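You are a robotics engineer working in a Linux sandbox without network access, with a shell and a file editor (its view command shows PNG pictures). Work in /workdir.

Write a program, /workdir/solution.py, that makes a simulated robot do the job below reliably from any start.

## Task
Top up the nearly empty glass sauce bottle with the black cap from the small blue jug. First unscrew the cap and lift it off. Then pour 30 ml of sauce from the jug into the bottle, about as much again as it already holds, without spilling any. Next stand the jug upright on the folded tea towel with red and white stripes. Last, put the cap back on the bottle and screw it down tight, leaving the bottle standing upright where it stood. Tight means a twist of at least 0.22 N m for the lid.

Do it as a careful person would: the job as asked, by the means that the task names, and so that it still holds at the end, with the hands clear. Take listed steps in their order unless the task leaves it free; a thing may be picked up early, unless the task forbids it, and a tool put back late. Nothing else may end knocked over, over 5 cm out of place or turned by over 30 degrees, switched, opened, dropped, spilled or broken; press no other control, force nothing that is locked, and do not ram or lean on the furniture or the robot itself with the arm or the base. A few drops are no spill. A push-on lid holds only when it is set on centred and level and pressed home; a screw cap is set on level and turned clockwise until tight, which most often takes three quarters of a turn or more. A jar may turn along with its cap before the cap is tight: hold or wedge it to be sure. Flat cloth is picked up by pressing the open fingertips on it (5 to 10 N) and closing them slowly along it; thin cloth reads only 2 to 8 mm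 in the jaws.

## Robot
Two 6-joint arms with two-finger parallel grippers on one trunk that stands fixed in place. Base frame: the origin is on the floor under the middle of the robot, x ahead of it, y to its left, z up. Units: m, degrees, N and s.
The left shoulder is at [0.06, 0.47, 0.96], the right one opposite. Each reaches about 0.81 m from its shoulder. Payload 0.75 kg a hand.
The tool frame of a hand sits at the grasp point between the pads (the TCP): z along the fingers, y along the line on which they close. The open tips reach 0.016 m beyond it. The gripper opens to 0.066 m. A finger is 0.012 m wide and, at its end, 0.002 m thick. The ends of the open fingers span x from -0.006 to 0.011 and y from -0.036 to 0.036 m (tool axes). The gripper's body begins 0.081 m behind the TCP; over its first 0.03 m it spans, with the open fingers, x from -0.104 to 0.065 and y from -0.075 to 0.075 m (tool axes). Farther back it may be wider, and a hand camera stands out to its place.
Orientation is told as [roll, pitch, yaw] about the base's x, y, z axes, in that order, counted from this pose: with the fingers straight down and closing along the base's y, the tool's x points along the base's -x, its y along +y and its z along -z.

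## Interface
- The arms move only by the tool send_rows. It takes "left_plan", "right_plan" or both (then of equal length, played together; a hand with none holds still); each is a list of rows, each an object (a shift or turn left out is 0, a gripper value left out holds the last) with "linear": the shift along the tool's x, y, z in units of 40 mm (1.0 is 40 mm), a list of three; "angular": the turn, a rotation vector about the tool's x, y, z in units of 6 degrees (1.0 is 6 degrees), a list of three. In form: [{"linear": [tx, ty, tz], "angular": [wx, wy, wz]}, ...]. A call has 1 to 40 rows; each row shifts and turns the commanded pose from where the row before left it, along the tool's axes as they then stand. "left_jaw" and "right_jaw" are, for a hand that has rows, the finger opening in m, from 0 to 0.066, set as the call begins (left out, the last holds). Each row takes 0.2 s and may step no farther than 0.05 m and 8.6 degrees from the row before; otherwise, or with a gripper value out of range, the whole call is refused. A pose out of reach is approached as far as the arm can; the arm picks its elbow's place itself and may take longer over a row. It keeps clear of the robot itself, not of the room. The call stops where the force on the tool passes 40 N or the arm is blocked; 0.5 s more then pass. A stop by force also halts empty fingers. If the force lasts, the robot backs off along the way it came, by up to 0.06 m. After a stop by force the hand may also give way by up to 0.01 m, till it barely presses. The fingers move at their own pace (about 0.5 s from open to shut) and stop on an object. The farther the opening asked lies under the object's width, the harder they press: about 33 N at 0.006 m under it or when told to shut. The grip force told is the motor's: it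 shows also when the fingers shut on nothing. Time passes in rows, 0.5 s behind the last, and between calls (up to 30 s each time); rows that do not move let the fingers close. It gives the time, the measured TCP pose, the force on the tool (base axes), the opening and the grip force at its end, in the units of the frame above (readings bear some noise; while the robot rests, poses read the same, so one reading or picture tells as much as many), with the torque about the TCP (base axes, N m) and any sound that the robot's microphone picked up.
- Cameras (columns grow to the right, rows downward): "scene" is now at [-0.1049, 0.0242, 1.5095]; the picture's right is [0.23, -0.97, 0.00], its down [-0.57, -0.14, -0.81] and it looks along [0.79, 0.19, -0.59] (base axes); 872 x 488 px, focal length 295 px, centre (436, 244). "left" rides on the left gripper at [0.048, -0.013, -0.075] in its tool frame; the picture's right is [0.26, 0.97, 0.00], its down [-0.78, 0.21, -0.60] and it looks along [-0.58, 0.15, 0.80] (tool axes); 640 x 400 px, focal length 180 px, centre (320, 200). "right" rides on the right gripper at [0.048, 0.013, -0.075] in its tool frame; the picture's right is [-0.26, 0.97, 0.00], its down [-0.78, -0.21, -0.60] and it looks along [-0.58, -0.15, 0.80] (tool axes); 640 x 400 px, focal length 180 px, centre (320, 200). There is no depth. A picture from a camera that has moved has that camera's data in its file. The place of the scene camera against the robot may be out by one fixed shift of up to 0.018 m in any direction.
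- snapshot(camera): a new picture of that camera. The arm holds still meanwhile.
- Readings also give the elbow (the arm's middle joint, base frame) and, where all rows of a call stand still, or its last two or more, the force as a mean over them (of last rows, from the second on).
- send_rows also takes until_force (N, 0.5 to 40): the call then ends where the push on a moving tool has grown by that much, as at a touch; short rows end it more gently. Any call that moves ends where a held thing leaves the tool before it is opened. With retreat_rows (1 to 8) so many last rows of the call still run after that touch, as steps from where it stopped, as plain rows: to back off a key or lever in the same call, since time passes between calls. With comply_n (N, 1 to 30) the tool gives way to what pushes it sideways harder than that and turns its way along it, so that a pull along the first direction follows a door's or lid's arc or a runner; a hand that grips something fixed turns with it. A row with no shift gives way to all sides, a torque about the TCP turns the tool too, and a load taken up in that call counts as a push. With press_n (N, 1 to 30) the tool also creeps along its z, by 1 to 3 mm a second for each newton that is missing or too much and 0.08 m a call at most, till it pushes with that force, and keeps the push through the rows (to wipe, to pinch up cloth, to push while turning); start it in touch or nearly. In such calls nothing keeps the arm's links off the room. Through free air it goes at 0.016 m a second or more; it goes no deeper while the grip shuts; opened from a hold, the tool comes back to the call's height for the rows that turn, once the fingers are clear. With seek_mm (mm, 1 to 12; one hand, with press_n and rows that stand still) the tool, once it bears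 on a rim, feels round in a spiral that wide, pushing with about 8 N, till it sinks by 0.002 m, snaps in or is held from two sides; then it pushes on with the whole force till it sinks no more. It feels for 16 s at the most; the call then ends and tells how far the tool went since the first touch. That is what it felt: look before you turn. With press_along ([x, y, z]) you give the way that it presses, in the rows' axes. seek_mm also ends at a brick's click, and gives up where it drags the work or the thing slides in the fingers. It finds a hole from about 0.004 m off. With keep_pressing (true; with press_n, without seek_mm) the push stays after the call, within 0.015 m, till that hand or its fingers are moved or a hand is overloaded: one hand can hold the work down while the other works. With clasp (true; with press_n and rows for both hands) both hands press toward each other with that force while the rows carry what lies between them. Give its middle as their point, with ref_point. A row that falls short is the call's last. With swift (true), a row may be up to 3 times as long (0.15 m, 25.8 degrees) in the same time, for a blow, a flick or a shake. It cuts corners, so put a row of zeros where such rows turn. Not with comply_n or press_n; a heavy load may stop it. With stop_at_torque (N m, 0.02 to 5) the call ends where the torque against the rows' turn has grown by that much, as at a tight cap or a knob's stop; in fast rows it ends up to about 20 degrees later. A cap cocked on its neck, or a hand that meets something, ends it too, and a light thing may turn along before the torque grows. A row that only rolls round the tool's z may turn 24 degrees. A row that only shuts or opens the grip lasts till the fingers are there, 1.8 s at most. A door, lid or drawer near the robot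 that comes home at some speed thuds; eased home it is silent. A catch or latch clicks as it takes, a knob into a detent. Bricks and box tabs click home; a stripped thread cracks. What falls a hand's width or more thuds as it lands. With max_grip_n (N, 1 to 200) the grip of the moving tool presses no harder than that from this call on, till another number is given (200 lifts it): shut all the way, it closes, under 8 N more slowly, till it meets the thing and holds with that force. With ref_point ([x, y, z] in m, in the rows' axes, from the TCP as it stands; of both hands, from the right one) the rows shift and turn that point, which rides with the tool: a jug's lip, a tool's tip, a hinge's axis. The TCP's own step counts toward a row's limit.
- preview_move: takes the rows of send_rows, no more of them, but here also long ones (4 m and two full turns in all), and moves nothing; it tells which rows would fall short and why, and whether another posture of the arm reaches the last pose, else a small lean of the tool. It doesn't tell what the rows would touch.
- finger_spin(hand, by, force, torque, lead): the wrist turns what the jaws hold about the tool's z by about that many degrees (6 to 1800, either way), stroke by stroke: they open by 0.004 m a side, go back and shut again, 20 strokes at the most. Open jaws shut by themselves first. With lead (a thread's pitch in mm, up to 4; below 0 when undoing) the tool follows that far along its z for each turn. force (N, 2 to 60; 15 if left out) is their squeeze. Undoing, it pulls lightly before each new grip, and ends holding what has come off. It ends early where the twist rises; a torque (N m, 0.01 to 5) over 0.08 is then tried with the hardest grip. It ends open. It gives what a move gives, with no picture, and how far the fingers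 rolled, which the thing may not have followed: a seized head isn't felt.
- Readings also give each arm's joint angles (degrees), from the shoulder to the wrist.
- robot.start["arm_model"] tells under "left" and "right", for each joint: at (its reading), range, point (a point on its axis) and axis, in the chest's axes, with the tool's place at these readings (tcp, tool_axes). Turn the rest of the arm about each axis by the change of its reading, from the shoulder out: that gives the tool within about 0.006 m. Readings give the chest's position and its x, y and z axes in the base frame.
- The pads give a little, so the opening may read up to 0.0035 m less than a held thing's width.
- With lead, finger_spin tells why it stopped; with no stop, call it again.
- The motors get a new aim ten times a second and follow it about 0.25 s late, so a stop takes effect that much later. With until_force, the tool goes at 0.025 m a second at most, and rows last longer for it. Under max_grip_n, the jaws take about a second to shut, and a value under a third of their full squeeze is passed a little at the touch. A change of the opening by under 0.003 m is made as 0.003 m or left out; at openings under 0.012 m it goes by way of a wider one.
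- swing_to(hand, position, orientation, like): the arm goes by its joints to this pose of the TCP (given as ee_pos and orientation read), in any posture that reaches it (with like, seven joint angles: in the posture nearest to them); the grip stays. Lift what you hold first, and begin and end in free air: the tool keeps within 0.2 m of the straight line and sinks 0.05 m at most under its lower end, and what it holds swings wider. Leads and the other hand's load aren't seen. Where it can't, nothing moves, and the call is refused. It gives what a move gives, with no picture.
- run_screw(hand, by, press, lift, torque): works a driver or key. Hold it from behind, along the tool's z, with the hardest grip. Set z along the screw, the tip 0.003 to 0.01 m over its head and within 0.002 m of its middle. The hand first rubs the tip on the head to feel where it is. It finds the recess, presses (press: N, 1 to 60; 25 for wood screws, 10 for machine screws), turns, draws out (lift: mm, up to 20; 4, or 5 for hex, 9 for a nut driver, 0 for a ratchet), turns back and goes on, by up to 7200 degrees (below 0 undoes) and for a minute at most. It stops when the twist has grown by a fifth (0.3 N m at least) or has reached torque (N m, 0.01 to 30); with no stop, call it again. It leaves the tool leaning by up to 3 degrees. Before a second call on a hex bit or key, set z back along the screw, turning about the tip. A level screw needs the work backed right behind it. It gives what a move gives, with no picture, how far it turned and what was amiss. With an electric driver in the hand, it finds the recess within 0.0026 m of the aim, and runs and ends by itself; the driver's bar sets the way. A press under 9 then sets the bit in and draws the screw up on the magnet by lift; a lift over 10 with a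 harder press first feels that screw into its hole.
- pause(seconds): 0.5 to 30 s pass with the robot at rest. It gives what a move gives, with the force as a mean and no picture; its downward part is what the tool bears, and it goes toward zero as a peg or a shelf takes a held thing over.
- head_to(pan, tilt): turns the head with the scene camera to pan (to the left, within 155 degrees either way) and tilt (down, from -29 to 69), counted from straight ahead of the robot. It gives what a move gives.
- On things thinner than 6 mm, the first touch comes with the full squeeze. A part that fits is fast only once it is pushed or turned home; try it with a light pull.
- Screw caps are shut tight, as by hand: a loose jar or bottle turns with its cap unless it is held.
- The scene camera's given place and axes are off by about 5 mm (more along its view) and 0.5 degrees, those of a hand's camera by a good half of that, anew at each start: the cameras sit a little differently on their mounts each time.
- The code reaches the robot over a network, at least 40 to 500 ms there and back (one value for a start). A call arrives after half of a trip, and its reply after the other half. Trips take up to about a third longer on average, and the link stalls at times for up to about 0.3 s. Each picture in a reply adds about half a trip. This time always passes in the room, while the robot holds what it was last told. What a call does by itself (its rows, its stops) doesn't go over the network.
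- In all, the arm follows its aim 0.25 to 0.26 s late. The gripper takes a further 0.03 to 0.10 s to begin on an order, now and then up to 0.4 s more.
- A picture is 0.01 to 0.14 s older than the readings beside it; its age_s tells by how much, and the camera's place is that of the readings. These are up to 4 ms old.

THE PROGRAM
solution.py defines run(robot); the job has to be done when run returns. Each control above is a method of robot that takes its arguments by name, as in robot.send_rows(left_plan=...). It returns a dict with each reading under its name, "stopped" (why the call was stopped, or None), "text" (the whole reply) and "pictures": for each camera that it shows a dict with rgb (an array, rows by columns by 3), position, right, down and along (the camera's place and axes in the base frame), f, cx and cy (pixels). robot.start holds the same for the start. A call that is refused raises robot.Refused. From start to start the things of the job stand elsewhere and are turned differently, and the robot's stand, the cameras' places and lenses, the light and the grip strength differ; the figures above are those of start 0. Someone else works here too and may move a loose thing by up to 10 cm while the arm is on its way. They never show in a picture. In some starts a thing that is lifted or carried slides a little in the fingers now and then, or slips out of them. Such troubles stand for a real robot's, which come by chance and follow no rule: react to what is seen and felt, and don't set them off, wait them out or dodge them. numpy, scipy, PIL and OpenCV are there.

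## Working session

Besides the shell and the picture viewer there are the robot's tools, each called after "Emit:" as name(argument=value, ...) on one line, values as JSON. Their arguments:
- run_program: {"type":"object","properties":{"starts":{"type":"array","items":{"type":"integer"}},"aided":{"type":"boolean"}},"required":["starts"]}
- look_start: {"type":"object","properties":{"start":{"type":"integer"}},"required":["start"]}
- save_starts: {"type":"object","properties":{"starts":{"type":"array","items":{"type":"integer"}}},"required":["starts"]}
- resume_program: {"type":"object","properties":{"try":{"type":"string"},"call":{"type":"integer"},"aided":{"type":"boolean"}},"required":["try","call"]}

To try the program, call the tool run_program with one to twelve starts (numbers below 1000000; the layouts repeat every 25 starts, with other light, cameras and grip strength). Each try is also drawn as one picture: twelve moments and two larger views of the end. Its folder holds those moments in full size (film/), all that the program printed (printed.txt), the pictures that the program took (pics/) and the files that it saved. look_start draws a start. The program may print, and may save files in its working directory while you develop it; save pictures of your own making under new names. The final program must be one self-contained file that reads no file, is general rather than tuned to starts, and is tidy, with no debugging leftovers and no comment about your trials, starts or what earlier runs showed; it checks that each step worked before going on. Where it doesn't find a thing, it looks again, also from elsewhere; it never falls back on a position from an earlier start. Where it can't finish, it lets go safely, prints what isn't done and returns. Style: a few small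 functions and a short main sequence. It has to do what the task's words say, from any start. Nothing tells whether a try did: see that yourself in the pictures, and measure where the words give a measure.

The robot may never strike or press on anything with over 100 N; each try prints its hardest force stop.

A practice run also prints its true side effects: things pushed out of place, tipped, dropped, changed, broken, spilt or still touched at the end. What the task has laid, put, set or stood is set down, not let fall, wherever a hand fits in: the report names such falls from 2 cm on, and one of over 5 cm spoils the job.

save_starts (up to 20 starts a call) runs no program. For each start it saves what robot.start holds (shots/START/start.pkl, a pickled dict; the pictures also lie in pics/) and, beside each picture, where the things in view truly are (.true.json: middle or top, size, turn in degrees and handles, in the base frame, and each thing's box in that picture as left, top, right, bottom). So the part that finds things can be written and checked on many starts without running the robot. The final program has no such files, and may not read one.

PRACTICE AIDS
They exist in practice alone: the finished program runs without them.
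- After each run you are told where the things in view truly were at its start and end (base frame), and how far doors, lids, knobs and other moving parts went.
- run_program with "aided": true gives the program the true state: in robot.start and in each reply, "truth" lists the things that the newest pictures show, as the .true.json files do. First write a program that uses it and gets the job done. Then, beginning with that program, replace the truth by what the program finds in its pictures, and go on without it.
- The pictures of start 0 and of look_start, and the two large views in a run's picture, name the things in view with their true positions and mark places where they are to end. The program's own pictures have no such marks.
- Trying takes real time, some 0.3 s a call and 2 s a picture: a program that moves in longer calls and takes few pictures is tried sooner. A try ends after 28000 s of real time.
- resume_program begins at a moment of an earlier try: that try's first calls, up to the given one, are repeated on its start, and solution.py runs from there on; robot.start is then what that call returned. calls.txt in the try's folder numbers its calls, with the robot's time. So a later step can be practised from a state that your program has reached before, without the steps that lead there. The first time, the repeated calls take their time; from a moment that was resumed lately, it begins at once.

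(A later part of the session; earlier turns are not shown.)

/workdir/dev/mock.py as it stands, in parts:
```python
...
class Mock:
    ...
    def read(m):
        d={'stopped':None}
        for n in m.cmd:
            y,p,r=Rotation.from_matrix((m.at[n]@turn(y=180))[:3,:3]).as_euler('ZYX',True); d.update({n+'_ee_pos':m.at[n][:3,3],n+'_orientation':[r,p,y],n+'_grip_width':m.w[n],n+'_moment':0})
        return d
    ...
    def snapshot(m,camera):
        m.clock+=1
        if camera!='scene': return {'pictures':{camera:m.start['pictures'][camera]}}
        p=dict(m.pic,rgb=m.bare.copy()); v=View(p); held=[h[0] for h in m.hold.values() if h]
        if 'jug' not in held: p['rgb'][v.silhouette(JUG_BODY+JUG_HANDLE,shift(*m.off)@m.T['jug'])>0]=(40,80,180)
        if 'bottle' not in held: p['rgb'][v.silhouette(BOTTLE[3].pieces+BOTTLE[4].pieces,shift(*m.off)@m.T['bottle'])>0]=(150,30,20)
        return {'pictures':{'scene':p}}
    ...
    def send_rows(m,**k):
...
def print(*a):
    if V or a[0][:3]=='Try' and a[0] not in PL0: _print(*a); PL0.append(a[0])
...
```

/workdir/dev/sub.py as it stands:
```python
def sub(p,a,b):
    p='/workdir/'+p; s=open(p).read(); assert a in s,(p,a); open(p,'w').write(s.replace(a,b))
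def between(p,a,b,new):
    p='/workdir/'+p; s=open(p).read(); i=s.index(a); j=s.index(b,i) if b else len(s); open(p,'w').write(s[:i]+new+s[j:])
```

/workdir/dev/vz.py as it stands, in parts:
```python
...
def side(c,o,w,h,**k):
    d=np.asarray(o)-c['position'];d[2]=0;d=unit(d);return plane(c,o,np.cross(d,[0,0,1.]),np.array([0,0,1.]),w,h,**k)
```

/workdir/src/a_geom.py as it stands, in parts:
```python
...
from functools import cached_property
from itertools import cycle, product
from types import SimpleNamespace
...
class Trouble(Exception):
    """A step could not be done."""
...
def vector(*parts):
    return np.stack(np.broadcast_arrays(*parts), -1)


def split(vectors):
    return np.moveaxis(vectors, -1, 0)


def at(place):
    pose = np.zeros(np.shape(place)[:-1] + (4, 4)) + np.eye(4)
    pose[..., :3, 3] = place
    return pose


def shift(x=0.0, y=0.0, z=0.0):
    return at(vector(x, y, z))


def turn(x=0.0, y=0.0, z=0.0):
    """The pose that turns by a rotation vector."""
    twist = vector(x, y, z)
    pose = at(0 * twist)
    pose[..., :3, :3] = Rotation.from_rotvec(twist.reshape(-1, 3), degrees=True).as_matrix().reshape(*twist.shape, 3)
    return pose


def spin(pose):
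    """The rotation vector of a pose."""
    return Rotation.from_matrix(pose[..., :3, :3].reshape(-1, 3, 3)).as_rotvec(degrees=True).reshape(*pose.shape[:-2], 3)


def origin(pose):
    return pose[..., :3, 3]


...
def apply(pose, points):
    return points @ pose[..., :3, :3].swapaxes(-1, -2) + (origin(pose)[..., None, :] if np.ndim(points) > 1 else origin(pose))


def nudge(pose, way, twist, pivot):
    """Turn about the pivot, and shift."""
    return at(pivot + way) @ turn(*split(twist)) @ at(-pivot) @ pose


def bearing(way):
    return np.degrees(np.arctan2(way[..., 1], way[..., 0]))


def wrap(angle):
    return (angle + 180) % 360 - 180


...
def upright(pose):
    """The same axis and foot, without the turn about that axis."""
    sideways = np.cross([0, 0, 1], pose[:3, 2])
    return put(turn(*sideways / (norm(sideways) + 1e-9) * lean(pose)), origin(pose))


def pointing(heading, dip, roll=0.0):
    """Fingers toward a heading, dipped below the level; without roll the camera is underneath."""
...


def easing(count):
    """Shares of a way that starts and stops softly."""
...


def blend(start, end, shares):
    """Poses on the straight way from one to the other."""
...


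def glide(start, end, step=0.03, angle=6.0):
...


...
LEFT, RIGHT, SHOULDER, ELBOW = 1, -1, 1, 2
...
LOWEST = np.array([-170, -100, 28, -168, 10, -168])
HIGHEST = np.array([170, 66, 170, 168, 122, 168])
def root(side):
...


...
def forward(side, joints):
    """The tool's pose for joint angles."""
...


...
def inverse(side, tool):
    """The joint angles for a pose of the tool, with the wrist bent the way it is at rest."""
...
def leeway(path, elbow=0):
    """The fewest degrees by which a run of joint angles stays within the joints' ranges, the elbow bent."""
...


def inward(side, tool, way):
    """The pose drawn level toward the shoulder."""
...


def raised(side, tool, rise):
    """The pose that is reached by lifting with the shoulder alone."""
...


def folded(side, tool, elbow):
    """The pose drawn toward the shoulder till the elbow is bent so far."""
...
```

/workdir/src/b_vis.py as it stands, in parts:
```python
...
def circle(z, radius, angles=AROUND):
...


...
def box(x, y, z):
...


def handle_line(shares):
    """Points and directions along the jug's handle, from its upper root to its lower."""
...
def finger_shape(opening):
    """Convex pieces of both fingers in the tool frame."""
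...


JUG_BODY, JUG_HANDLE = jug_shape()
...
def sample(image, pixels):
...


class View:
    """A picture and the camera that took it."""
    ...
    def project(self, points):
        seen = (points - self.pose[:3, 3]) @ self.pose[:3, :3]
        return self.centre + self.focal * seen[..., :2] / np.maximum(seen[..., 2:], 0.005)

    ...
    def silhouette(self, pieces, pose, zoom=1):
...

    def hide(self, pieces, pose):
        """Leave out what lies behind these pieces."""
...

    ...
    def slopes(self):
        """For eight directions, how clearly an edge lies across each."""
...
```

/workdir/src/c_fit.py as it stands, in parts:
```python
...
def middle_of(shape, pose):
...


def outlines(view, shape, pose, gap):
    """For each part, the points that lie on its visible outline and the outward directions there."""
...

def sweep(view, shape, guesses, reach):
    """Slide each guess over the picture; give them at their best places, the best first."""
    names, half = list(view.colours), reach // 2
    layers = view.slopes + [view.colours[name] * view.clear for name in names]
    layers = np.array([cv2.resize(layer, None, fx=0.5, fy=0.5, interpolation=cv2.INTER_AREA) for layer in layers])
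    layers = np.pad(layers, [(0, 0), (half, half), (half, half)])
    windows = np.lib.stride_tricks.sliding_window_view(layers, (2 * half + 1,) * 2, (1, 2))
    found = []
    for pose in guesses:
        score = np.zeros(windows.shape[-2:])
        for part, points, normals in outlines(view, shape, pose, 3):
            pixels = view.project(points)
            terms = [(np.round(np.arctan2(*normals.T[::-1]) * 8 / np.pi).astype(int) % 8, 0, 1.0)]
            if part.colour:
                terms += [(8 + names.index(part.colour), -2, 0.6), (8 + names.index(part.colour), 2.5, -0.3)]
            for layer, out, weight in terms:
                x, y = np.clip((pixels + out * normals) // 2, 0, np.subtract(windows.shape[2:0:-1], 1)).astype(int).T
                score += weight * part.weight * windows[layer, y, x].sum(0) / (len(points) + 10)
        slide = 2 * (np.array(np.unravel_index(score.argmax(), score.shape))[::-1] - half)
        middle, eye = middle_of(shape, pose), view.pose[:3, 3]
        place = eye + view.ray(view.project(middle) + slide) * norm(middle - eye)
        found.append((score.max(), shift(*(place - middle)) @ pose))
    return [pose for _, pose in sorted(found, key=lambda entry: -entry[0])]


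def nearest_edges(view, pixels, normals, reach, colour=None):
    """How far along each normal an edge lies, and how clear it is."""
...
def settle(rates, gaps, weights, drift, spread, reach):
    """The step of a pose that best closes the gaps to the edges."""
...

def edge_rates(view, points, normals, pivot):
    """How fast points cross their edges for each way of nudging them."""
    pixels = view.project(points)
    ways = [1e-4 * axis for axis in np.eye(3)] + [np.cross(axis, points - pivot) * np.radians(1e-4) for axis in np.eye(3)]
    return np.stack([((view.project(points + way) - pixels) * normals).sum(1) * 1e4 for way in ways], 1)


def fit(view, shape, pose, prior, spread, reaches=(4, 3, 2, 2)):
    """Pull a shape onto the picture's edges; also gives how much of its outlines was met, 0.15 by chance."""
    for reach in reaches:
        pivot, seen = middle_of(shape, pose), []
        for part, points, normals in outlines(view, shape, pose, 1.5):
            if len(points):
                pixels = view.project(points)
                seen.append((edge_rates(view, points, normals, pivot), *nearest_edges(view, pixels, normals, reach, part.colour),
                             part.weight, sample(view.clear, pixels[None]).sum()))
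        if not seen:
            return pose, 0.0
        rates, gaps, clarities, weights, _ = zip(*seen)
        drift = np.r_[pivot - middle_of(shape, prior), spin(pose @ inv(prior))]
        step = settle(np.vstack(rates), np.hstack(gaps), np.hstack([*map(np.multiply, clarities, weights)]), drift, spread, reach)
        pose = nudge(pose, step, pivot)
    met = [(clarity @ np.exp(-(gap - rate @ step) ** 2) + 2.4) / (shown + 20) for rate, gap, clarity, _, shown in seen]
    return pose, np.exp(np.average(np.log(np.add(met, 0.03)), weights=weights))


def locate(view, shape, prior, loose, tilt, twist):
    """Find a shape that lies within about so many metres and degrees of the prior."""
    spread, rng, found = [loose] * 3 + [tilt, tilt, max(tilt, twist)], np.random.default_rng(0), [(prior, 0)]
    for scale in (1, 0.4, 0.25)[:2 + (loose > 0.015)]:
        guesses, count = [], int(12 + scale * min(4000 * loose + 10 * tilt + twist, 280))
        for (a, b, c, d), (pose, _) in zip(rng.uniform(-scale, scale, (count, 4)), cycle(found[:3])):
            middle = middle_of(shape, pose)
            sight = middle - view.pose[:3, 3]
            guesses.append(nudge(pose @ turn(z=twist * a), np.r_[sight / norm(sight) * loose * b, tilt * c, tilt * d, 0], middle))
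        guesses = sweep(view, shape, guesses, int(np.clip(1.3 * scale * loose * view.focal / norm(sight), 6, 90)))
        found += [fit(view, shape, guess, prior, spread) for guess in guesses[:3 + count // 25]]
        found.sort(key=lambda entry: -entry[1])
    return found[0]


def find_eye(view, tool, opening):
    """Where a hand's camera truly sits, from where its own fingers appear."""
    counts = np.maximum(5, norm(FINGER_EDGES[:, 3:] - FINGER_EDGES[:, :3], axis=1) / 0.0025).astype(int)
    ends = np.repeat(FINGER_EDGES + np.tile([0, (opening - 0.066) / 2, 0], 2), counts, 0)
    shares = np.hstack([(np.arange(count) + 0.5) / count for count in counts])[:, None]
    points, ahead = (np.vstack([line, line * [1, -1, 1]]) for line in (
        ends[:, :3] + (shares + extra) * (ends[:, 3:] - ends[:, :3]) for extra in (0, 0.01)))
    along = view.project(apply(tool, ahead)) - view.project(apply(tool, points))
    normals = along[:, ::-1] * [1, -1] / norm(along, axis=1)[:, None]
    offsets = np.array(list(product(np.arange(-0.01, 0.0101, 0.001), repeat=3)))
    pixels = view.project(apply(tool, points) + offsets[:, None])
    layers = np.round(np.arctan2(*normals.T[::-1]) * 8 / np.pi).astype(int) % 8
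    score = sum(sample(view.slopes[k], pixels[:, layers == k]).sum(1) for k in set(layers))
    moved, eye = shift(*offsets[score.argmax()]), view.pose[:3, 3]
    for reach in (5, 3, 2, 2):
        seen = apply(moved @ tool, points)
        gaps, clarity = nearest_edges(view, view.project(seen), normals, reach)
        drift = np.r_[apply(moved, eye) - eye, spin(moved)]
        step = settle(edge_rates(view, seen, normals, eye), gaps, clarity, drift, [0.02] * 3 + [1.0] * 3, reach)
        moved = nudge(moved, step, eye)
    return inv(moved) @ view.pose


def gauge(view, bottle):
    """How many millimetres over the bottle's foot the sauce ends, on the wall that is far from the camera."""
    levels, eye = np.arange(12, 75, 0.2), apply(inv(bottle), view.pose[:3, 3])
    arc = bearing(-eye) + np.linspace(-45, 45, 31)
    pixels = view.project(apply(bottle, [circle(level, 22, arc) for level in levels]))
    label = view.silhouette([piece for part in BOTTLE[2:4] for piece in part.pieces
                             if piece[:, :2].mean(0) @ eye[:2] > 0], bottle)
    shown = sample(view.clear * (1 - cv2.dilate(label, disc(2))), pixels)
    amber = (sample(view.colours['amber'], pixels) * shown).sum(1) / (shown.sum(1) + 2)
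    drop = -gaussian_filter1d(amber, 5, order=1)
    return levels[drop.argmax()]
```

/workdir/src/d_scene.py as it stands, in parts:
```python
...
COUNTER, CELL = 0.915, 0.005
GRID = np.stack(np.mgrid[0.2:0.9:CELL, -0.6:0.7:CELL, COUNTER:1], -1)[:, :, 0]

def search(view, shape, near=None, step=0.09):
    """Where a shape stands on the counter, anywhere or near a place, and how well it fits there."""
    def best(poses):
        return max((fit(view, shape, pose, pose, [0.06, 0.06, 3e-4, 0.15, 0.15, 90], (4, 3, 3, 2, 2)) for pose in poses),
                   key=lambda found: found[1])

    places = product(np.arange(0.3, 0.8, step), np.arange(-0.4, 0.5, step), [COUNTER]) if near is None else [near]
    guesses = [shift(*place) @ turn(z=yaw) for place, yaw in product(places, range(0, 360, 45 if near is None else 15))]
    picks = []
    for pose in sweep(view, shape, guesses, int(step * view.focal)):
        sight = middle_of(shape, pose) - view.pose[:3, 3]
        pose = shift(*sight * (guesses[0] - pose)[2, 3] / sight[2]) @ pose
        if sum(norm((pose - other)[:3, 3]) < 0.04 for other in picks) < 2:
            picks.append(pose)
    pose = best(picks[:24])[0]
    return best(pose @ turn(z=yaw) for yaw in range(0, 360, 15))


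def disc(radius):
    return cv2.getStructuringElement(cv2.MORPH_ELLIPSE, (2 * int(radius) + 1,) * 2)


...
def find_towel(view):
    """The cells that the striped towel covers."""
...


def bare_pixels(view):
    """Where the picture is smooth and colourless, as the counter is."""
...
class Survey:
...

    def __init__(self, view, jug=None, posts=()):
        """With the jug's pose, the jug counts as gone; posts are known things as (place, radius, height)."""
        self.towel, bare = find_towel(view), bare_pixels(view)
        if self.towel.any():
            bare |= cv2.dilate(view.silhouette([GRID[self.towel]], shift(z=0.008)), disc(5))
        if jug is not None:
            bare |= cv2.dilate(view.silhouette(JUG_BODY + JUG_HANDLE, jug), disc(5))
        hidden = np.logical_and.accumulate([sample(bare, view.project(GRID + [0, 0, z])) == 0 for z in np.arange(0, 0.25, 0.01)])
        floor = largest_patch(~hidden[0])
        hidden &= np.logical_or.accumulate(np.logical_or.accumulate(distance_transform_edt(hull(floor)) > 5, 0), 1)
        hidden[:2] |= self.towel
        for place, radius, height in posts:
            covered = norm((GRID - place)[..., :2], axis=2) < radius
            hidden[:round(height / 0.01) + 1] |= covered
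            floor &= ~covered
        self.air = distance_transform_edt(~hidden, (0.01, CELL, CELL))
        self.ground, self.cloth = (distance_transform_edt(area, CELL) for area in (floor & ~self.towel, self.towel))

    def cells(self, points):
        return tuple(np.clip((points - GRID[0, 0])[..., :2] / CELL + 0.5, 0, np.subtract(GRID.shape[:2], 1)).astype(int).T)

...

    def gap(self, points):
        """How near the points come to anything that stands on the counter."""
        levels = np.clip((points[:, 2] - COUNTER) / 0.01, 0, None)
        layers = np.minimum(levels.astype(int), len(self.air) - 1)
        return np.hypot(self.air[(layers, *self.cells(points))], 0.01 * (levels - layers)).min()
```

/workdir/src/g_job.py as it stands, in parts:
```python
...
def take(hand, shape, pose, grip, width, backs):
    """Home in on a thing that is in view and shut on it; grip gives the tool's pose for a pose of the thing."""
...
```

```bash
cd /workdir; cat > /tmp/ed.py <<'E'
import sys; sys.path.insert(0,'/workdir/dev')
from sub import *
p='src/b_vis.py'
sub(p,"seen = (points - self.pose[:3, 3]) @","seen = (points - origin(self.pose)) @")
p='src/c_fit.py'
sub(p,"middle, eye = middle_of(shape, pose), view.pose[:3, 3]","middle, eye = middle_of(shape, pose), origin(view.pose)")
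sub(p,"shift(*(place - middle)) @ pose","at(place - middle) @ pose")
between(p,"def fit(view,","def locate(",'''def fit(views, shape, pose, prior, spread, reaches=(4, 3, 2, 2)):
    """Pull a shape onto the pictures' edges; also gives how much of its outlines was met, 0.15 by chance."""
    for width in reaches:
        pivot = middle_of(shape, pose)
        seen = [(edge_rates(view, points, normals, pivot), *nearest_edges(view, view.project(points), normals, width, part.colour),
                 part.weight, sample(view.clear, view.project(points)[None]).sum())
                for view in views for part, points, normals in outlines(view, shape, pose, 1.5) if len(points)]
        if not seen:
            return pose, 0.0
        rates, gaps, clarities, weights, _ = zip(*seen)
        drift = np.r_[pivot - middle_of(shape, prior), spin(pose @ inv(prior))]
        step = settle(np.vstack(rates), np.hstack(gaps), np.hstack([*map(np.multiply, clarities, weights)]), drift, spread, width)
        pose = nudge(pose, step[:3], step[3:], pivot)
    met = [(clarity @ np.exp(-(gap - rate @ step) ** 2) + 2.4) / (shown + 20) for rate, gap, clarity, _, shown in seen]
    return pose, np.exp(np.average(np.log(np.add(met, 0.03)), weights=weights))


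def best(fits):
    return max(fits, key=lambda found: found[1])


''')
sub(p,"sight = middle - view.pose[:3, 3]","sight = middle - origin(view.pose)")
sub(p,"np.r_[sight / norm(sight) * loose * b, tilt * c, tilt * d, 0], middle)","sight / norm(sight) * loose * b, vector(c, d, 0) * tilt, middle)")
sub(p,"found += [fit(view, shape,","found += [fit([view], shape,")
sub(p,'''    pixels = view.project(apply(tool, points) + offsets[:, None])
    layers = np.round(np.arctan2(*normals.T[::-1]) * 8 / np.pi).astype(int) % 8
    score = sum(sample(view.slopes[k], pixels[:, layers == k]).sum(1) for k in set(layers))
    moved, eye = shift(*offsets[score.argmax()]), view.pose[:3, 3]
    for reach in (5, 3, 2, 2):''','''    layers = octant(normals)
    score = sum(sample(view.slopes[k], view.project(apply(tool, points[layers == k]) + offsets[:, None])).sum(1) for k in set(layers))
    moved, eye = at(offsets[score.argmax()]), origin(view.pose)
    for width in (5, 3, 2, 2):''')
sub(p,"normals, reach)\n        drift = np.r_[apply(moved","normals, width)\n        drift = np.r_[apply(moved")
sub(p,"[1.0] * 3, reach)\n        moved = nudge(moved, step, eye)","[1.0] * 3, width)\n        moved = nudge(moved, step[:3], step[3:], eye)")
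sub(p,"terms = [(np.round(np.arctan2(*normals.T[::-1]) * 8 / np.pi).astype(int) % 8, 0, 1.0)]","terms = [(octant(normals), 0, 1.0)]")
sub(p,"def sweep(view",'''def octant(normals):
    return np.round(bearing(normals) / 22.5).astype(int) % 8


def sweep(view''')
between(p,"def gauge(",None,'''def gauge(view, bottle, about):
    """How many millimetres over the bottle's foot the sauce ends on the near wall, beside the label."""
    levels = np.arange(about - 7, about + 12, 0.2)
    arc = wrap(bearing(apply(inv(bottle), origin(view.pose))) + np.linspace(-55, 55, 45))
    arc = arc[np.abs(arc) > 84]
    if len(arc) < 6:
        raise Trouble('the label hides the sauce')
    red, green, _ = split(sample(view.tone, view.project(apply(bottle, np.array([circle(level, 22, arc) for level in levels])))))
    return levels[gaussian_filter1d((red - green).mean(1), 6, order=1).argmin()]
''')
s=open('/workdir/'+p).read()
import re
head,rest=s.split('def sweep(view'); body,tail=rest.split('def edge_rates'); body=re.sub(r'\breach\b','width',body)
open('/workdir/'+p,'w').write(head+'def sweep(view'+body+'def edge_rates'+tail)
p='src/d_scene.py'
between(p,"def search(","def disc(",'''def search(view, shape, near=None, step=0.09):
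    """Where a shape stands on the counter, anywhere or near a place, and how well it fits there."""
    def finest(poses):
        return best(fit([view], shape, pose, pose, [0.06, 0.06, 3e-4, 0.15, 0.15, 90], (4, 3, 3, 2, 2)) for pose in poses)

    places = product(np.arange(0.3, 0.8, step), np.arange(-0.4, 0.5, step), [COUNTER]) if near is None else [near]
    guesses = [at(place) @ turn(z=yaw) for place, yaw in product(places, range(0, 360, 45 if near is None else 15))]
    picks = []
    for pose in sweep(view, shape, guesses, int(step * view.focal)):
        sight = middle_of(shape, pose) - origin(view.pose)
        pose = at(sight * (guesses[0] - pose)[2, 3] / sight[2]) @ pose
        if sum(norm(origin(pose - other)) < 0.04 for other in picks) < 2:
            picks.append(pose)
    return finest(finest(picks[:24])[0] @ turn(z=np.arange(0, 360, 15)))


''')
between(p,"    def __init__(self, view, jug=None","        hidden = np.logical_and",'''    def __init__(self, view, gone=(), posts=()):
        """Things given as (shape, pose) count as gone; posts are known things as (place, radius, height)."""
        self.towel, bare = find_towel(view), bare_pixels(view)
        if self.towel.any():
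            bare |= cv2.dilate(view.silhouette([GRID[self.towel]], shift(z=0.008)), disc(5))
        for shape, pose in gone:
            bare |= cv2.dilate(view.silhouette([piece for part in shape for piece in part.pieces], pose), disc(5))
''')
between(p,"    def cells(self, points):",None,'''    def gap(self, points):
        """How near each cloud of points comes to anything that stands on the counter."""
        levels = np.maximum((points[..., 2] - COUNTER) / 0.01, 0)
        layers = np.minimum(levels.astype(int), len(self.air) - 1)
        return np.hypot(self.air[(layers, *cells(points))], 0.01 * (levels - layers)).min(-1)


def cells(points):
    return tuple(split(np.clip((points - GRID[0, 0])[..., :2] / CELL + 0.5, 0, np.subtract(GRID.shape[:2], 1)).astype(int)))
''')
E
python3 /tmp/ed.py; grep -n "reach" src/c_fit.py src/d_scene.py src/b_vis.py
```

```text
src/c_fit.py:119:def fit(views, shape, pose, prior, spread, reaches=(4, 3, 2, 2)):
src/c_fit.py:121:    for width in reaches:
```

```bash
cd /workdir; sed -i 's/reaches/widths/g' src/c_fit.py; cat > src/e_hand.py <<'E'
# ---------------------------------------------------------------- hands

PLAY = np.array([0.16, 0.9, 0.4, 0.08, 0.15, 0.1])
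SAG = np.array([0, 0.95, 0.4, 0, 0.2, 0])
OPEN, ALOFT = 0.066, 1.16


def rows_between(start, end):
    way, twist = origin(end - start), spin(inv(start) @ end)
    count = int(max(norm(way) / 0.048, norm(twist) / 8.4)) + 1
    return [{'linear': (way / count @ (start @ turn(*twist * k / count))[:3, :3] / 0.04).tolist(),
             'angular': (twist / count / 6).tolist()} for k in range(count)]


class Hand:
    """An arm with sticky joints: its aim leads by their play while it moves, and rests in the middle of it."""

    def __init__(self, robot, name, readings):
        self.robot, self.name, self.readings = robot, name, readings
        self.side = LEFT if name == 'left' else RIGHT
        self.home, self.aim, self.bias = self.pose, self.pose, -SAG
        self.eye = inv(self.pose) @ find_eye(View(robot.start['pictures'][name]), self.pose, self.opening)
        self.gape, self.held, self.cover = OPEN, None, []

    @property
    def pose(self):
        roll, pitch, yaw = self.readings[self.name + '_orientation']
        return at(self.readings[self.name + '_ee_pos']) @ turn(z=yaw) @ turn(y=pitch) @ turn(x=roll) @ turn(y=180)

    @property
    def joints(self):
        return inverse(self.side, self.pose)

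    @property
    def opening(self):
        return self.readings[self.name + '_grip_width']

    @property
    def load(self):
        """The pose of what the hand holds."""
        if self.held is None:
            raise Trouble(f'the {self.name} hand holds nothing')
        return self.pose @ self.held

    def send(self, rows, jaw=None, **options):
        """Play rows; gives why they were stopped, if they were."""
        if jaw is not None:
            options[self.name + '_jaw'], self.gape = jaw, jaw or self.gape
        for first in range(0, len(rows), 40):
            self.readings.update(self.robot.send_rows(**{self.name + '_plan': rows[first:first + 40]}, **options))
            stopped = self.readings['stopped']
            if stopped:
                self.aim = self.pose
                if 'left the tool' in stopped:
                    self.held = None
                return stopped

    def follow(self, path, jaw=None, rest=True):
        """Go along a run of joint angles, from its first."""
        aims, way, last = [self.aim], np.zeros(6), path[0]
        for joints in path[1:]:
            moving = np.abs(joints - last) > 0.04
            way, last = np.where(moving, np.sign(joints - last), way), np.where(moving, joints, last)
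            aims.append(forward(self.side, joints + self.bias + PLAY * way))
        if rest:
            aims += [aims[-1]] * 3 + [forward(self.side, path[-1] + self.bias)]
        self.aim = aims[-1]
        stopped = self.send([row for pair in zip(aims, aims[1:]) for row in rows_between(*pair)], jaw)
        if stopped:
            raise Trouble(f'the {self.name} hand was stopped: {stopped}')

    def relax(self):
        """Stop pushing on whatever the hand touches."""
        self.follow([self.joints])

    def trace(self, poses, step, angle):
        """The joint angles on straight ways from here through the poses."""
        ways = [glide(start, end, step, angle) for start, end in zip([self.pose, *poses], poses)]
        path = inverse(self.side, np.concatenate([[self.pose], *ways]))
        if leeway(path) < min(-8, leeway(path[:1]) - 1):
            raise Trouble(f'the {self.name} arm cannot go that way')
        return path

    def move(self, pose, within=0.004, step=0.03, angle=6.0):
        """Go straight to a pose, and correct what the friction leaves."""
        path = self.trace([pose], step, angle)
        self.follow(path)
        for _ in range(3):
            if norm(origin(pose - self.pose)) < within:
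                break
            self.bias = np.clip(self.bias + path[-1] - self.joints, -SAG - 1.5, -SAG + 1.5)
            self.follow([self.joints, path[-1]])

    def swing(self, pose, jaw=None):
        """Go to a pose, or as near as the joints allow, by turning them evenly."""
        turns = np.clip(inverse(self.side, folded(self.side, pose, 42)), LOWEST - 4, HIGHEST + 4) - self.joints
        self.bias = -SAG
        self.follow(self.joints + np.outer([0, *easing(int(np.abs(turns).max() / 4) + 3)], turns), jaw)

    def travel(self, pose, jaw=None):
        """Go to a pose by way of the free air over the counter."""
        for stop in (self.pose, pose):
            if stop[2, 3] < ALOFT - 0.02:
                self.swing(raised(self.side, stop, ALOFT - stop[2, 3]))
        self.swing(pose, jaw)

    def arc(self, joint, turns):
        """The joint angles as the shoulder or the elbow turns alone while the tool keeps its orientation."""
        swung = forward(self.side, self.joints + np.outer([0, *turns], np.arange(6) == joint))
        return inverse(self.side, at(reach(self.side, swung) - reach(self.side, self.pose)) @ self.pose)

    def bend(self, joint, pose, pace=2.5):
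        """Turn the shoulder or the elbow to the angle that it has in a pose."""
        angle = inverse(self.side, pose)[joint] - self.joints[joint]
        self.follow(self.arc(joint, angle * easing(int(1.5 * abs(angle) / pace) + 2)))

    def lift(self, rise, pace=2.5):
        if rise > 0.01:
            self.bend(SHOULDER, raised(self.side, self.pose, rise), pace)

    def stair(self, pose):
        """Stretch or fold the arm one joint at a time, as their friction together would read as a push."""
        turns = inverse(self.side, pose) - self.joints
        if abs(turns[ELBOW]) > 3:
            for joint in (SHOULDER, ELBOW) if turns[ELBOW] > 0 else (ELBOW, SHOULDER):
                self.bend(joint, pose)

    def haul(self, pose, step=0.03, angle=6.0):
        """Carry a load through the open to a pose of the tool."""
        self.stair(folded(self.side, self.pose, 68))
        self.move(folded(self.side, pose, 68), 0.01, step, angle)
        self.stair(pose)

    def holding(self, pose, heading):
        """The tool's pose that has the held thing in a pose, but turned so that the fingers point toward a heading."""
        grip = inv(self.held)
        return pose @ turn(z=heading - bearing(grip[:3, 2])) @ grip

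    def roll(self, to, step=10, **options):
        """Turn the last joint to an angle; gives whether a stop ended that."""
        angle = self.side * (self.joints[5] - to)
        count = int(abs(angle) / step) + 1
        self.aim = self.aim @ turn(z=angle)
        return bool(self.send([{'angular': [0, 0, angle / count / 6]}] * count, **options))

    def grip(self, opening):
        self.send([{}] * 4, opening)
        return self.opening

    def let_go(self, back=0.07):
        self.grip(self.gape)
        self.held, self.cover = None, []
        self.move(self.pose @ shift(z=-back), 0.012, 0.015)

    def look(self):
        view = View(self.robot.snapshot(camera=self.name)['pictures'][self.name])
        view.pose = self.pose @ self.eye
        view.hide(finger_shape(self.opening) + self.cover, self.pose)
        view.clear[362:] = 0
        return view

    def find(self, shape, guess, loose, tilt, twist=15, least=0.22, view=None):
        """Where a shape lies by this hand's camera, within about so many metres and degrees of a guess."""
        view = view or self.look()
        pose, quality = locate(view, shape, guess, loose, tilt, twist)
        if quality < least + 0.03:
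            pose, quality = best([(pose, quality + 0.01), locate(view, shape, guess, max(loose, 0.025), 10, 30)])
        if quality < least:
            raise Trouble(f'the {self.name} hand does not see its thing where it should be')
        return pose

    def check(self, shape, twist=10):
        """See how the thing sits in the fingers now; a large change has to be plain to be believed."""
        view = self.look()
        pose, quality = locate(view, shape, self.load, 0.008, 9, twist)
        pose, quality = best([(pose, quality - 0.04), fit([view], shape, self.load, self.load, [0.002] * 3 + [2] * 3)])
        if quality > 0.23:
            self.held = inv(self.pose) @ pose
E
cat > src/f_plan.py <<'E'
# ---------------------------------------------------------------- grips and plans

LIP, MOUTH = np.array([0.0385, 0, 0.1]), 0.168
APPROACH = (18, 0.04, 0.035), (30, 0.007, 0.008)
STATION, ASIDE = shift(0.3, 0.06, 1.05), shift(0.36, -0.36, 1.14)
TILTED = shift(0.3, 0.04, 1.05) @ turn(z=120) @ turn(y=30) @ turn(z=-120)
HAND = np.vstack([box((-26, 27), range(-75, 76, 30), (-81, -111)), box((40, 62), (-25, 25), (-72, -92)),
                  box((-110, -70), (-21, 21), (-95, -140)), box((-35, 35), (-35, 35), (-150, -195, -240)),
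                  box((-20, 20), (-50, 50), [-45])])
YAWS, SIDES, HEADINGS, AZIMUTHS = np.arange(-180, 180, 15), np.array([1, -1]), np.arange(20, 121, 10), np.arange(30, 211, 15)
ASIDES, FLIPS, DIPS = np.arange(60, 121, 15), np.array([0, 1]), np.array([5, 25, 38])


def neck_grip(heading, dip):
    return shift(z=0.14) @ pointing(heading, dip) @ shift(-0.003, 0, -0.008)


def body_grip(heading):
    return shift(z=0.075) @ pointing(heading, 14) @ shift(-0.003)


def cap_grip(roll):
    return shift(z=0.171) @ pointing(-60, 90, roll) @ shift(-0.001, 0, -0.0045)


def collar_grip(heading, dip):
    return shift(z=0.083) @ pointing(heading, dip) @ shift(-0.003, 0, -0.004)


def handle_grip(side):
    """One finger through the jug's handle, from its right (1) or its left (-1)."""
    (point,), (along,) = handle_line([0.7])
    return at(point) @ turn(y=-bearing(along[::2])) @ turn(x=-90 * side) @ turn(y=30) @ shift(-0.003, 0, -0.001)


def pouring(heading, tilt, rise=0.0, back=0.0):
    """The jug's pose against the bottle's foot. The stream hangs a little behind the lip."""
    height = MOUTH + 0.015 + 0.0007 * max(45 - tilt, 0) + rise
    return turn(z=heading) @ shift(0.0045 - back, 0, height) @ turn(y=tilt) @ at(-LIP)


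def ready(bottle, heading, grip):
    """The right tool's pose before and after the pour, the jug clear above the bottle."""
    return inward(RIGHT, bottle @ pouring(heading, -6, 0.095, 0.035) @ grip, 0.06)


def parked(grip):
    """The right tool's pose that keeps what it holds out of the head's view of the counter."""
    return ASIDE @ turn(z=50 - bearing(grip[..., :3, 2])) @ grip


def outlook(side, tool):
    """The pose from which a hand first looks at what it is to take."""
    straight = bearing(origin(tool) - root(side))
    heading = straight + np.clip(wrap(bearing(tool[..., :3, 2]) - straight), -30, 30)
    return shift(*split(origin(tool))[:2], COUNTER + 0.09) @ pointing(heading, 40) @ shift(z=-0.17)


def lookouts(eye, side, azimuth, flip, dip):
    """A low and a high pose of the left tool against the bottle's foot, to see bottle and jug past the cap."""
    askance = turn(x=np.where((side > 0) == flip, -38, -26)) @ inv(eye)
    return [turn(z=azimuth) @ shift(out, 0, up) @ pointing(180, dip + more, 180 * flip) @ askance
            for out, up, more in ((0.18, 0.165 + dip / 1000, 0), (0.14, 0.295, 22))]


def bottle_posts(bottle):
    return [(origin(bottle), 0.025, 0.11), (origin(bottle), 0.016, 0.17)]


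def jug_posts(jug):
    return [(origin(jug), 0.039, 0.12), (apply(jug, np.array([-0.055, 0, 0])), 0.02, 0.11)]


def apart(points, posts):
    """How far each cloud of points stays from round things that stand on the counter."""
    return np.min([np.hypot(np.maximum(norm((points - place[..., None, :])[..., :2], axis=-1) - radius, 0),
                            np.maximum(points[..., 2] - COUNTER - height, 0)).min(-1) for place, radius, height in posts], 0)


def coming(side, tool):
    """Points of a hand as it comes up to a pose."""
    way = blend(outlook(side, tool), tool @ shift(z=-0.085), np.array([0.5, 0.75, 1]))
    return np.concatenate([apply(pose, HAND) for pose in (*way, tool @ shift(z=-0.04), tool)], -2)


def ease(side, *tools, elbow=46):
    """The margin of the joints on the way through these poses. A margin of 1 is ample, one of 0 too tight."""
    tools = np.broadcast_arrays(*tools)
    ways = [blend(start, end, np.array([0.25, 0.5, 0.75, 1])) for start, end in zip(tools, tools[1:])]
    return (leeway(inverse(side, np.concatenate([tools[:1], *ways])), elbow) + 4) / 13


def taking(survey, side, thing, grip, rise=0.22):
    """The margins for a hand to come up to a thing and lift it, and for the right hand to carry it aside."""
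    tool = thing @ grip
    yield 4 * ease(side, tool)
    yield survey.gap(coming(side, tool) + [0, 0, 0.012]) / 0.05
    yield ease(side, tool @ shift(z=-0.085), tool, raised(side, tool, rise), *[parked(grip)] * (side == RIGHT))


def joint(*margins):
    """One margin for several, a little under the least of them."""
    return -np.log(sum(np.exp(-4 * margin) for margin in margins)) / 4


def rate(margins, *choices):
    """The joint margin for each combination of the choices; the first of the margins sorts out the hopeless."""
    table = np.ones([len(choice) for choice in choices])
    for count in (1, None):
        hopeful = np.argwhere(table > 0)
        for first in range(0, len(hopeful), 500):
            picks = tuple(hopeful[first:first + 500].T)
            table[picks] = joint(*islice(margins(*(np.asarray(choice)[k] for choice, k in zip(choices, picks))), count))
    return table


def shortlist(what, table, *choices, count=None):
    """The combinations that leave room, the roomiest first, and their margins."""
    order = np.argsort(-table, None)[:(table > 0).sum()][:count]
    if not len(order):
        raise Trouble('no room to ' + what)
    return [np.asarray(choice)[k] for choice, k in zip(choices, np.unravel_index(order, table.shape))] + [table.ravel()[order]]


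def choose(what, table, *choices):
    return [options[0] for options in shortlist(what, table, *choices)[:-1]]


def plan(what, margins, *choices):
    return choose(what, rate(margins, *choices), *choices)


def spots(depth, least):
    """Poses on the counter that lie so deep inside an area."""
    places = GRID[::4, ::4][depth[::4, ::4] > least]
    return at(places[(places[:, 0] < 0.7) & (places[:, 1] < 0.3)])


def footing(survey, spot):
    return (survey.ground[cells(origin(spot))] - 0.029) / 0.035


def plan_bottle_pick(survey, bottle):
    def margins(heading, dip):
        yield from taking(survey, LEFT, upright(bottle), neck_grip(heading, dip), 0.135)
        yield 1.5 - abs(dip - 30) / 20

    return plan('take the bottle', margins, range(-110, 41, 10), (30, 22, 38))


def plan_body_pick(survey, bottle):
    return plan('take the open bottle', lambda heading: taking(survey, RIGHT, upright(bottle), body_grip(heading)), range(0, 131, 10))[0]


def plan_handle(survey, jug):
    return plan("take the jug's handle", lambda side: taking(survey, RIGHT, jug, handle_grip(side)), SIDES)[0]


def rate_pours(survey, eye, places):
    """The margin of a pour by the bottle's place, the grip's side and the left hand's azimuth, aside, flip and dip."""
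    def pourer(place, side, azimuth, aside):
        heading, grip = azimuth - side * aside, handle_grip(side)
        tools = [place @ pouring(heading, *stage) @ grip for stage in (*APPROACH, [72])]
        yield 4 * ease(RIGHT, tools[1], elbow=63)
        yield ease(RIGHT, parked(grip), ready(place, heading, grip), *tools, elbow=63)
        yield survey.gap(apply(tools[1], HAND)) / 0.05
        yield 3.5 * np.sin(np.radians(aside)) - 2.4

    def watcher(place, side, azimuth, flip, dip):
        low, high = (place @ tool for tool in lookouts(eye, side, azimuth, flip, dip))
        yield 4 * ease(LEFT, low)
        yield ease(LEFT, low, high)
        yield survey.gap(apply(low, HAND)) / 0.05 + 0.1
        yield 1.6 - abs(dip - 20) / 35

    def between(side, aside, flip, dip):
        lefts = np.concatenate([apply(tool, np.vstack([HAND, box((-15, 15), (-15, 15), [20])]))
                                for tool in lookouts(eye, side, side * aside, flip, dip)], 1)
        rights = np.concatenate([apply(pouring(0, *stage) @ frame, points) for stage in (*APPROACH, [72]) for frame, points in (
            (handle_grip(side), HAND), (shift(0 * side), np.vstack(JUG_BODY[1::2])))], 1)
        yield np.array([cdist(*pair).min() for pair in zip(lefts, rights)]) / 0.04 - 0.3

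    return joint(rate(pourer, places, SIDES, AZIMUTHS, ASIDES)[..., None, None],
                 rate(watcher, places, SIDES, AZIMUTHS, FLIPS, DIPS)[:, :, :, None],
                 rate(between, SIDES, ASIDES, FLIPS, DIPS)[:, None])


def unlabelled(label):
    """For each azimuth, the margin of seeing the sauce beside a label that faces this way."""
    return (np.abs(wrap(AZIMUTHS - label)) - 58) / 50


def plan_pour(survey, eye, bottle, side):
    """The spout's heading, and the left tool's lookouts."""
    table = rate_pours(survey, eye, upright(bottle)[None])[0, int(side < 0)]
    table = joint(table, unlabelled(bearing(bottle[:3, 0]))[:, None, None, None])
    azimuth, aside, flip, dip = choose('pour', table, AZIMUTHS, ASIDES, FLIPS, DIPS)
    return azimuth - side * aside, lookouts(eye, side, azimuth, flip, dip)


def stand_options(survey, eye, grip):
    """Where to stand the open bottle, from which heading and for which side of the jug's grip, with the margins."""
    places, rests = spots(survey.ground, 0.035), spots(survey.cloth, 0.05)[::3]

    def margins(place, heading):
        yield from taking(survey, RIGHT, place, body_grip(heading))
        yield footing(survey, place)
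        hand = coming(RIGHT, place @ body_grip(heading))
        yield np.max([0 * heading] + [apart(hand, [(origin(rest), 0.045, 0.12)]) for rest in rests], 0) / 0.05

    labels = unlabelled(HEADINGS[:, None] - bearing(grip[:3, 2]))
    pours = joint(rate_pours(survey, eye, places).max((3, 4, 5))[:, None], labels[:, None]).max(3)
    table = joint(rate(margins, places, HEADINGS)[..., None], pours)
    return shortlist('stand the bottle', table, places, HEADINGS, SIDES, count=600)


def rate_stands(stands, jugs, sides):
    """The margins of these options with the jug standing by, each out of the way of the hand that comes for the other."""
    places, headings, needs, own = stands
    tools = jugs @ handle_grip(sides)
    for_jug = np.concatenate([coming(RIGHT, tools), apply(raised(RIGHT, tools, 0.1), HAND)], 1)
    for_bottle = coming(RIGHT, places @ body_grip(headings))

    def margins(j, k):
        near = np.min([norm(origin(places[k] - poses[j])[:, :2], axis=1) for poses in (jugs, tools)], 0)
        yield np.where(sides[j] == needs[k], (near - 0.075) / 0.05, 0)
        yield own[k]
        yield (apart(for_jug[j], [(origin(places[k]), 0.024, 0.17)]) - 0.005) / 0.05
        yield apart(for_bottle[k], jug_posts(jugs[j])) / 0.05

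    return rate(margins, range(len(jugs)), range(len(places)))


def plan_stand(survey, eye, grip, jug, side):
    """Where the right hand stands the open bottle, and from which heading."""
    stands = stand_options(survey, eye, grip)
    k, = choose('stand the bottle', rate_stands(stands, jug[None], side[None])[0], range(len(stands[0])))
    return stands[0][k], stands[1][k]


def plan_jug_move(survey, eye, grip, start):
    """How the left hand takes the jug, and where it stands it for the right hand, leaving room for the bottle."""
    def picking(heading, dip):
        yield from taking(survey, LEFT, start, collar_grip(heading, dip), 0.07)
        yield (abs(wrap(2 * heading + 180)) / 2 - 35) / 25
        yield (dip - 25) / 17

    def retaking(place, yaw, side):
        yield from taking(survey, RIGHT, place @ turn(z=yaw), handle_grip(side))
        yield footing(survey, place)

    def placing(j, k):
        yield from taking(survey, LEFT, jugs[j], grips[k], 0.07)
        yield ease(LEFT, raised(LEFT, start @ grips[k], 0.07), raised(LEFT, jugs[j] @ grips[k], 0.07))
        yield joint(picked[k], retaken[j])

    ways, places = (range(0, 360, 10), (45, 38, 31)), spots(survey.ground, 0.04)
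    *ways, picked = shortlist('take the jug', rate(picking, *ways), *ways, count=30)
    places, yaws, sides, retaken = shortlist('move the jug', rate(retaking, places, YAWS, SIDES), places, YAWS, SIDES)
    grips, jugs = collar_grip(*ways), places @ turn(z=yaws)
    table = rate(placing, range(len(jugs)), range(len(grips)))
    fair, placed = shortlist('move the jug', table.max(1), range(len(jugs)), count=250)
    stood = rate_stands(stand_options(survey, eye, grip), jugs[fair], sides[fair]).max(1)
    j, = choose('move the jug', joint(placed, stood), fair)
    return grips[table[j].argmax()], jugs[j]


def plan_rest(survey, grip, hand):
    """The jug's pose on the towel, away from the points of the hand that will come for the bottle."""
    def margins(place, yaw):
        jug = place @ turn(z=yaw) @ shift(z=0.017)
        yield from taking(survey, RIGHT, jug, grip)
        yield (survey.cloth[cells(origin(place))] - 0.028) / 0.04
        yield apart(hand, jug_posts(jug)) / 0.05

    place, yaw = plan('stand the jug on the towel', margins, spots(survey.cloth, 0.045), YAWS)
    return place @ turn(z=yaw) @ shift(z=0.017)


def plan_anywhere(survey, side, grip):
    """A pose on the bare counter for what a hand holds."""
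    def margins(place, yaw):
        yield from taking(survey, side, place @ turn(z=yaw), grip, 0.2)
        yield footing(survey, place)

    place, yaw = plan('put a thing down', margins, spots(survey.ground, 0.04), YAWS)
    return place @ turn(z=yaw)
E
sed -i 's/from itertools import cycle, product/from itertools import cycle, islice, product/' src/a_geom.py
cat > dev/t5.py <<'E'
from S import *
O={}
for f in ('a_geom','b_vis','c_fit','d_scene','f_plan'): exec(open(f'/workdir/src_old2/{f}.py').read(),O)
for s in (1,-1): print(np.abs(handle_grip(s)-O['handle_grip'](s)).max())
E
cd dev; python3 t5.py
```

```text
2.7755575615628914e-16
2.7755575615628914e-16
```

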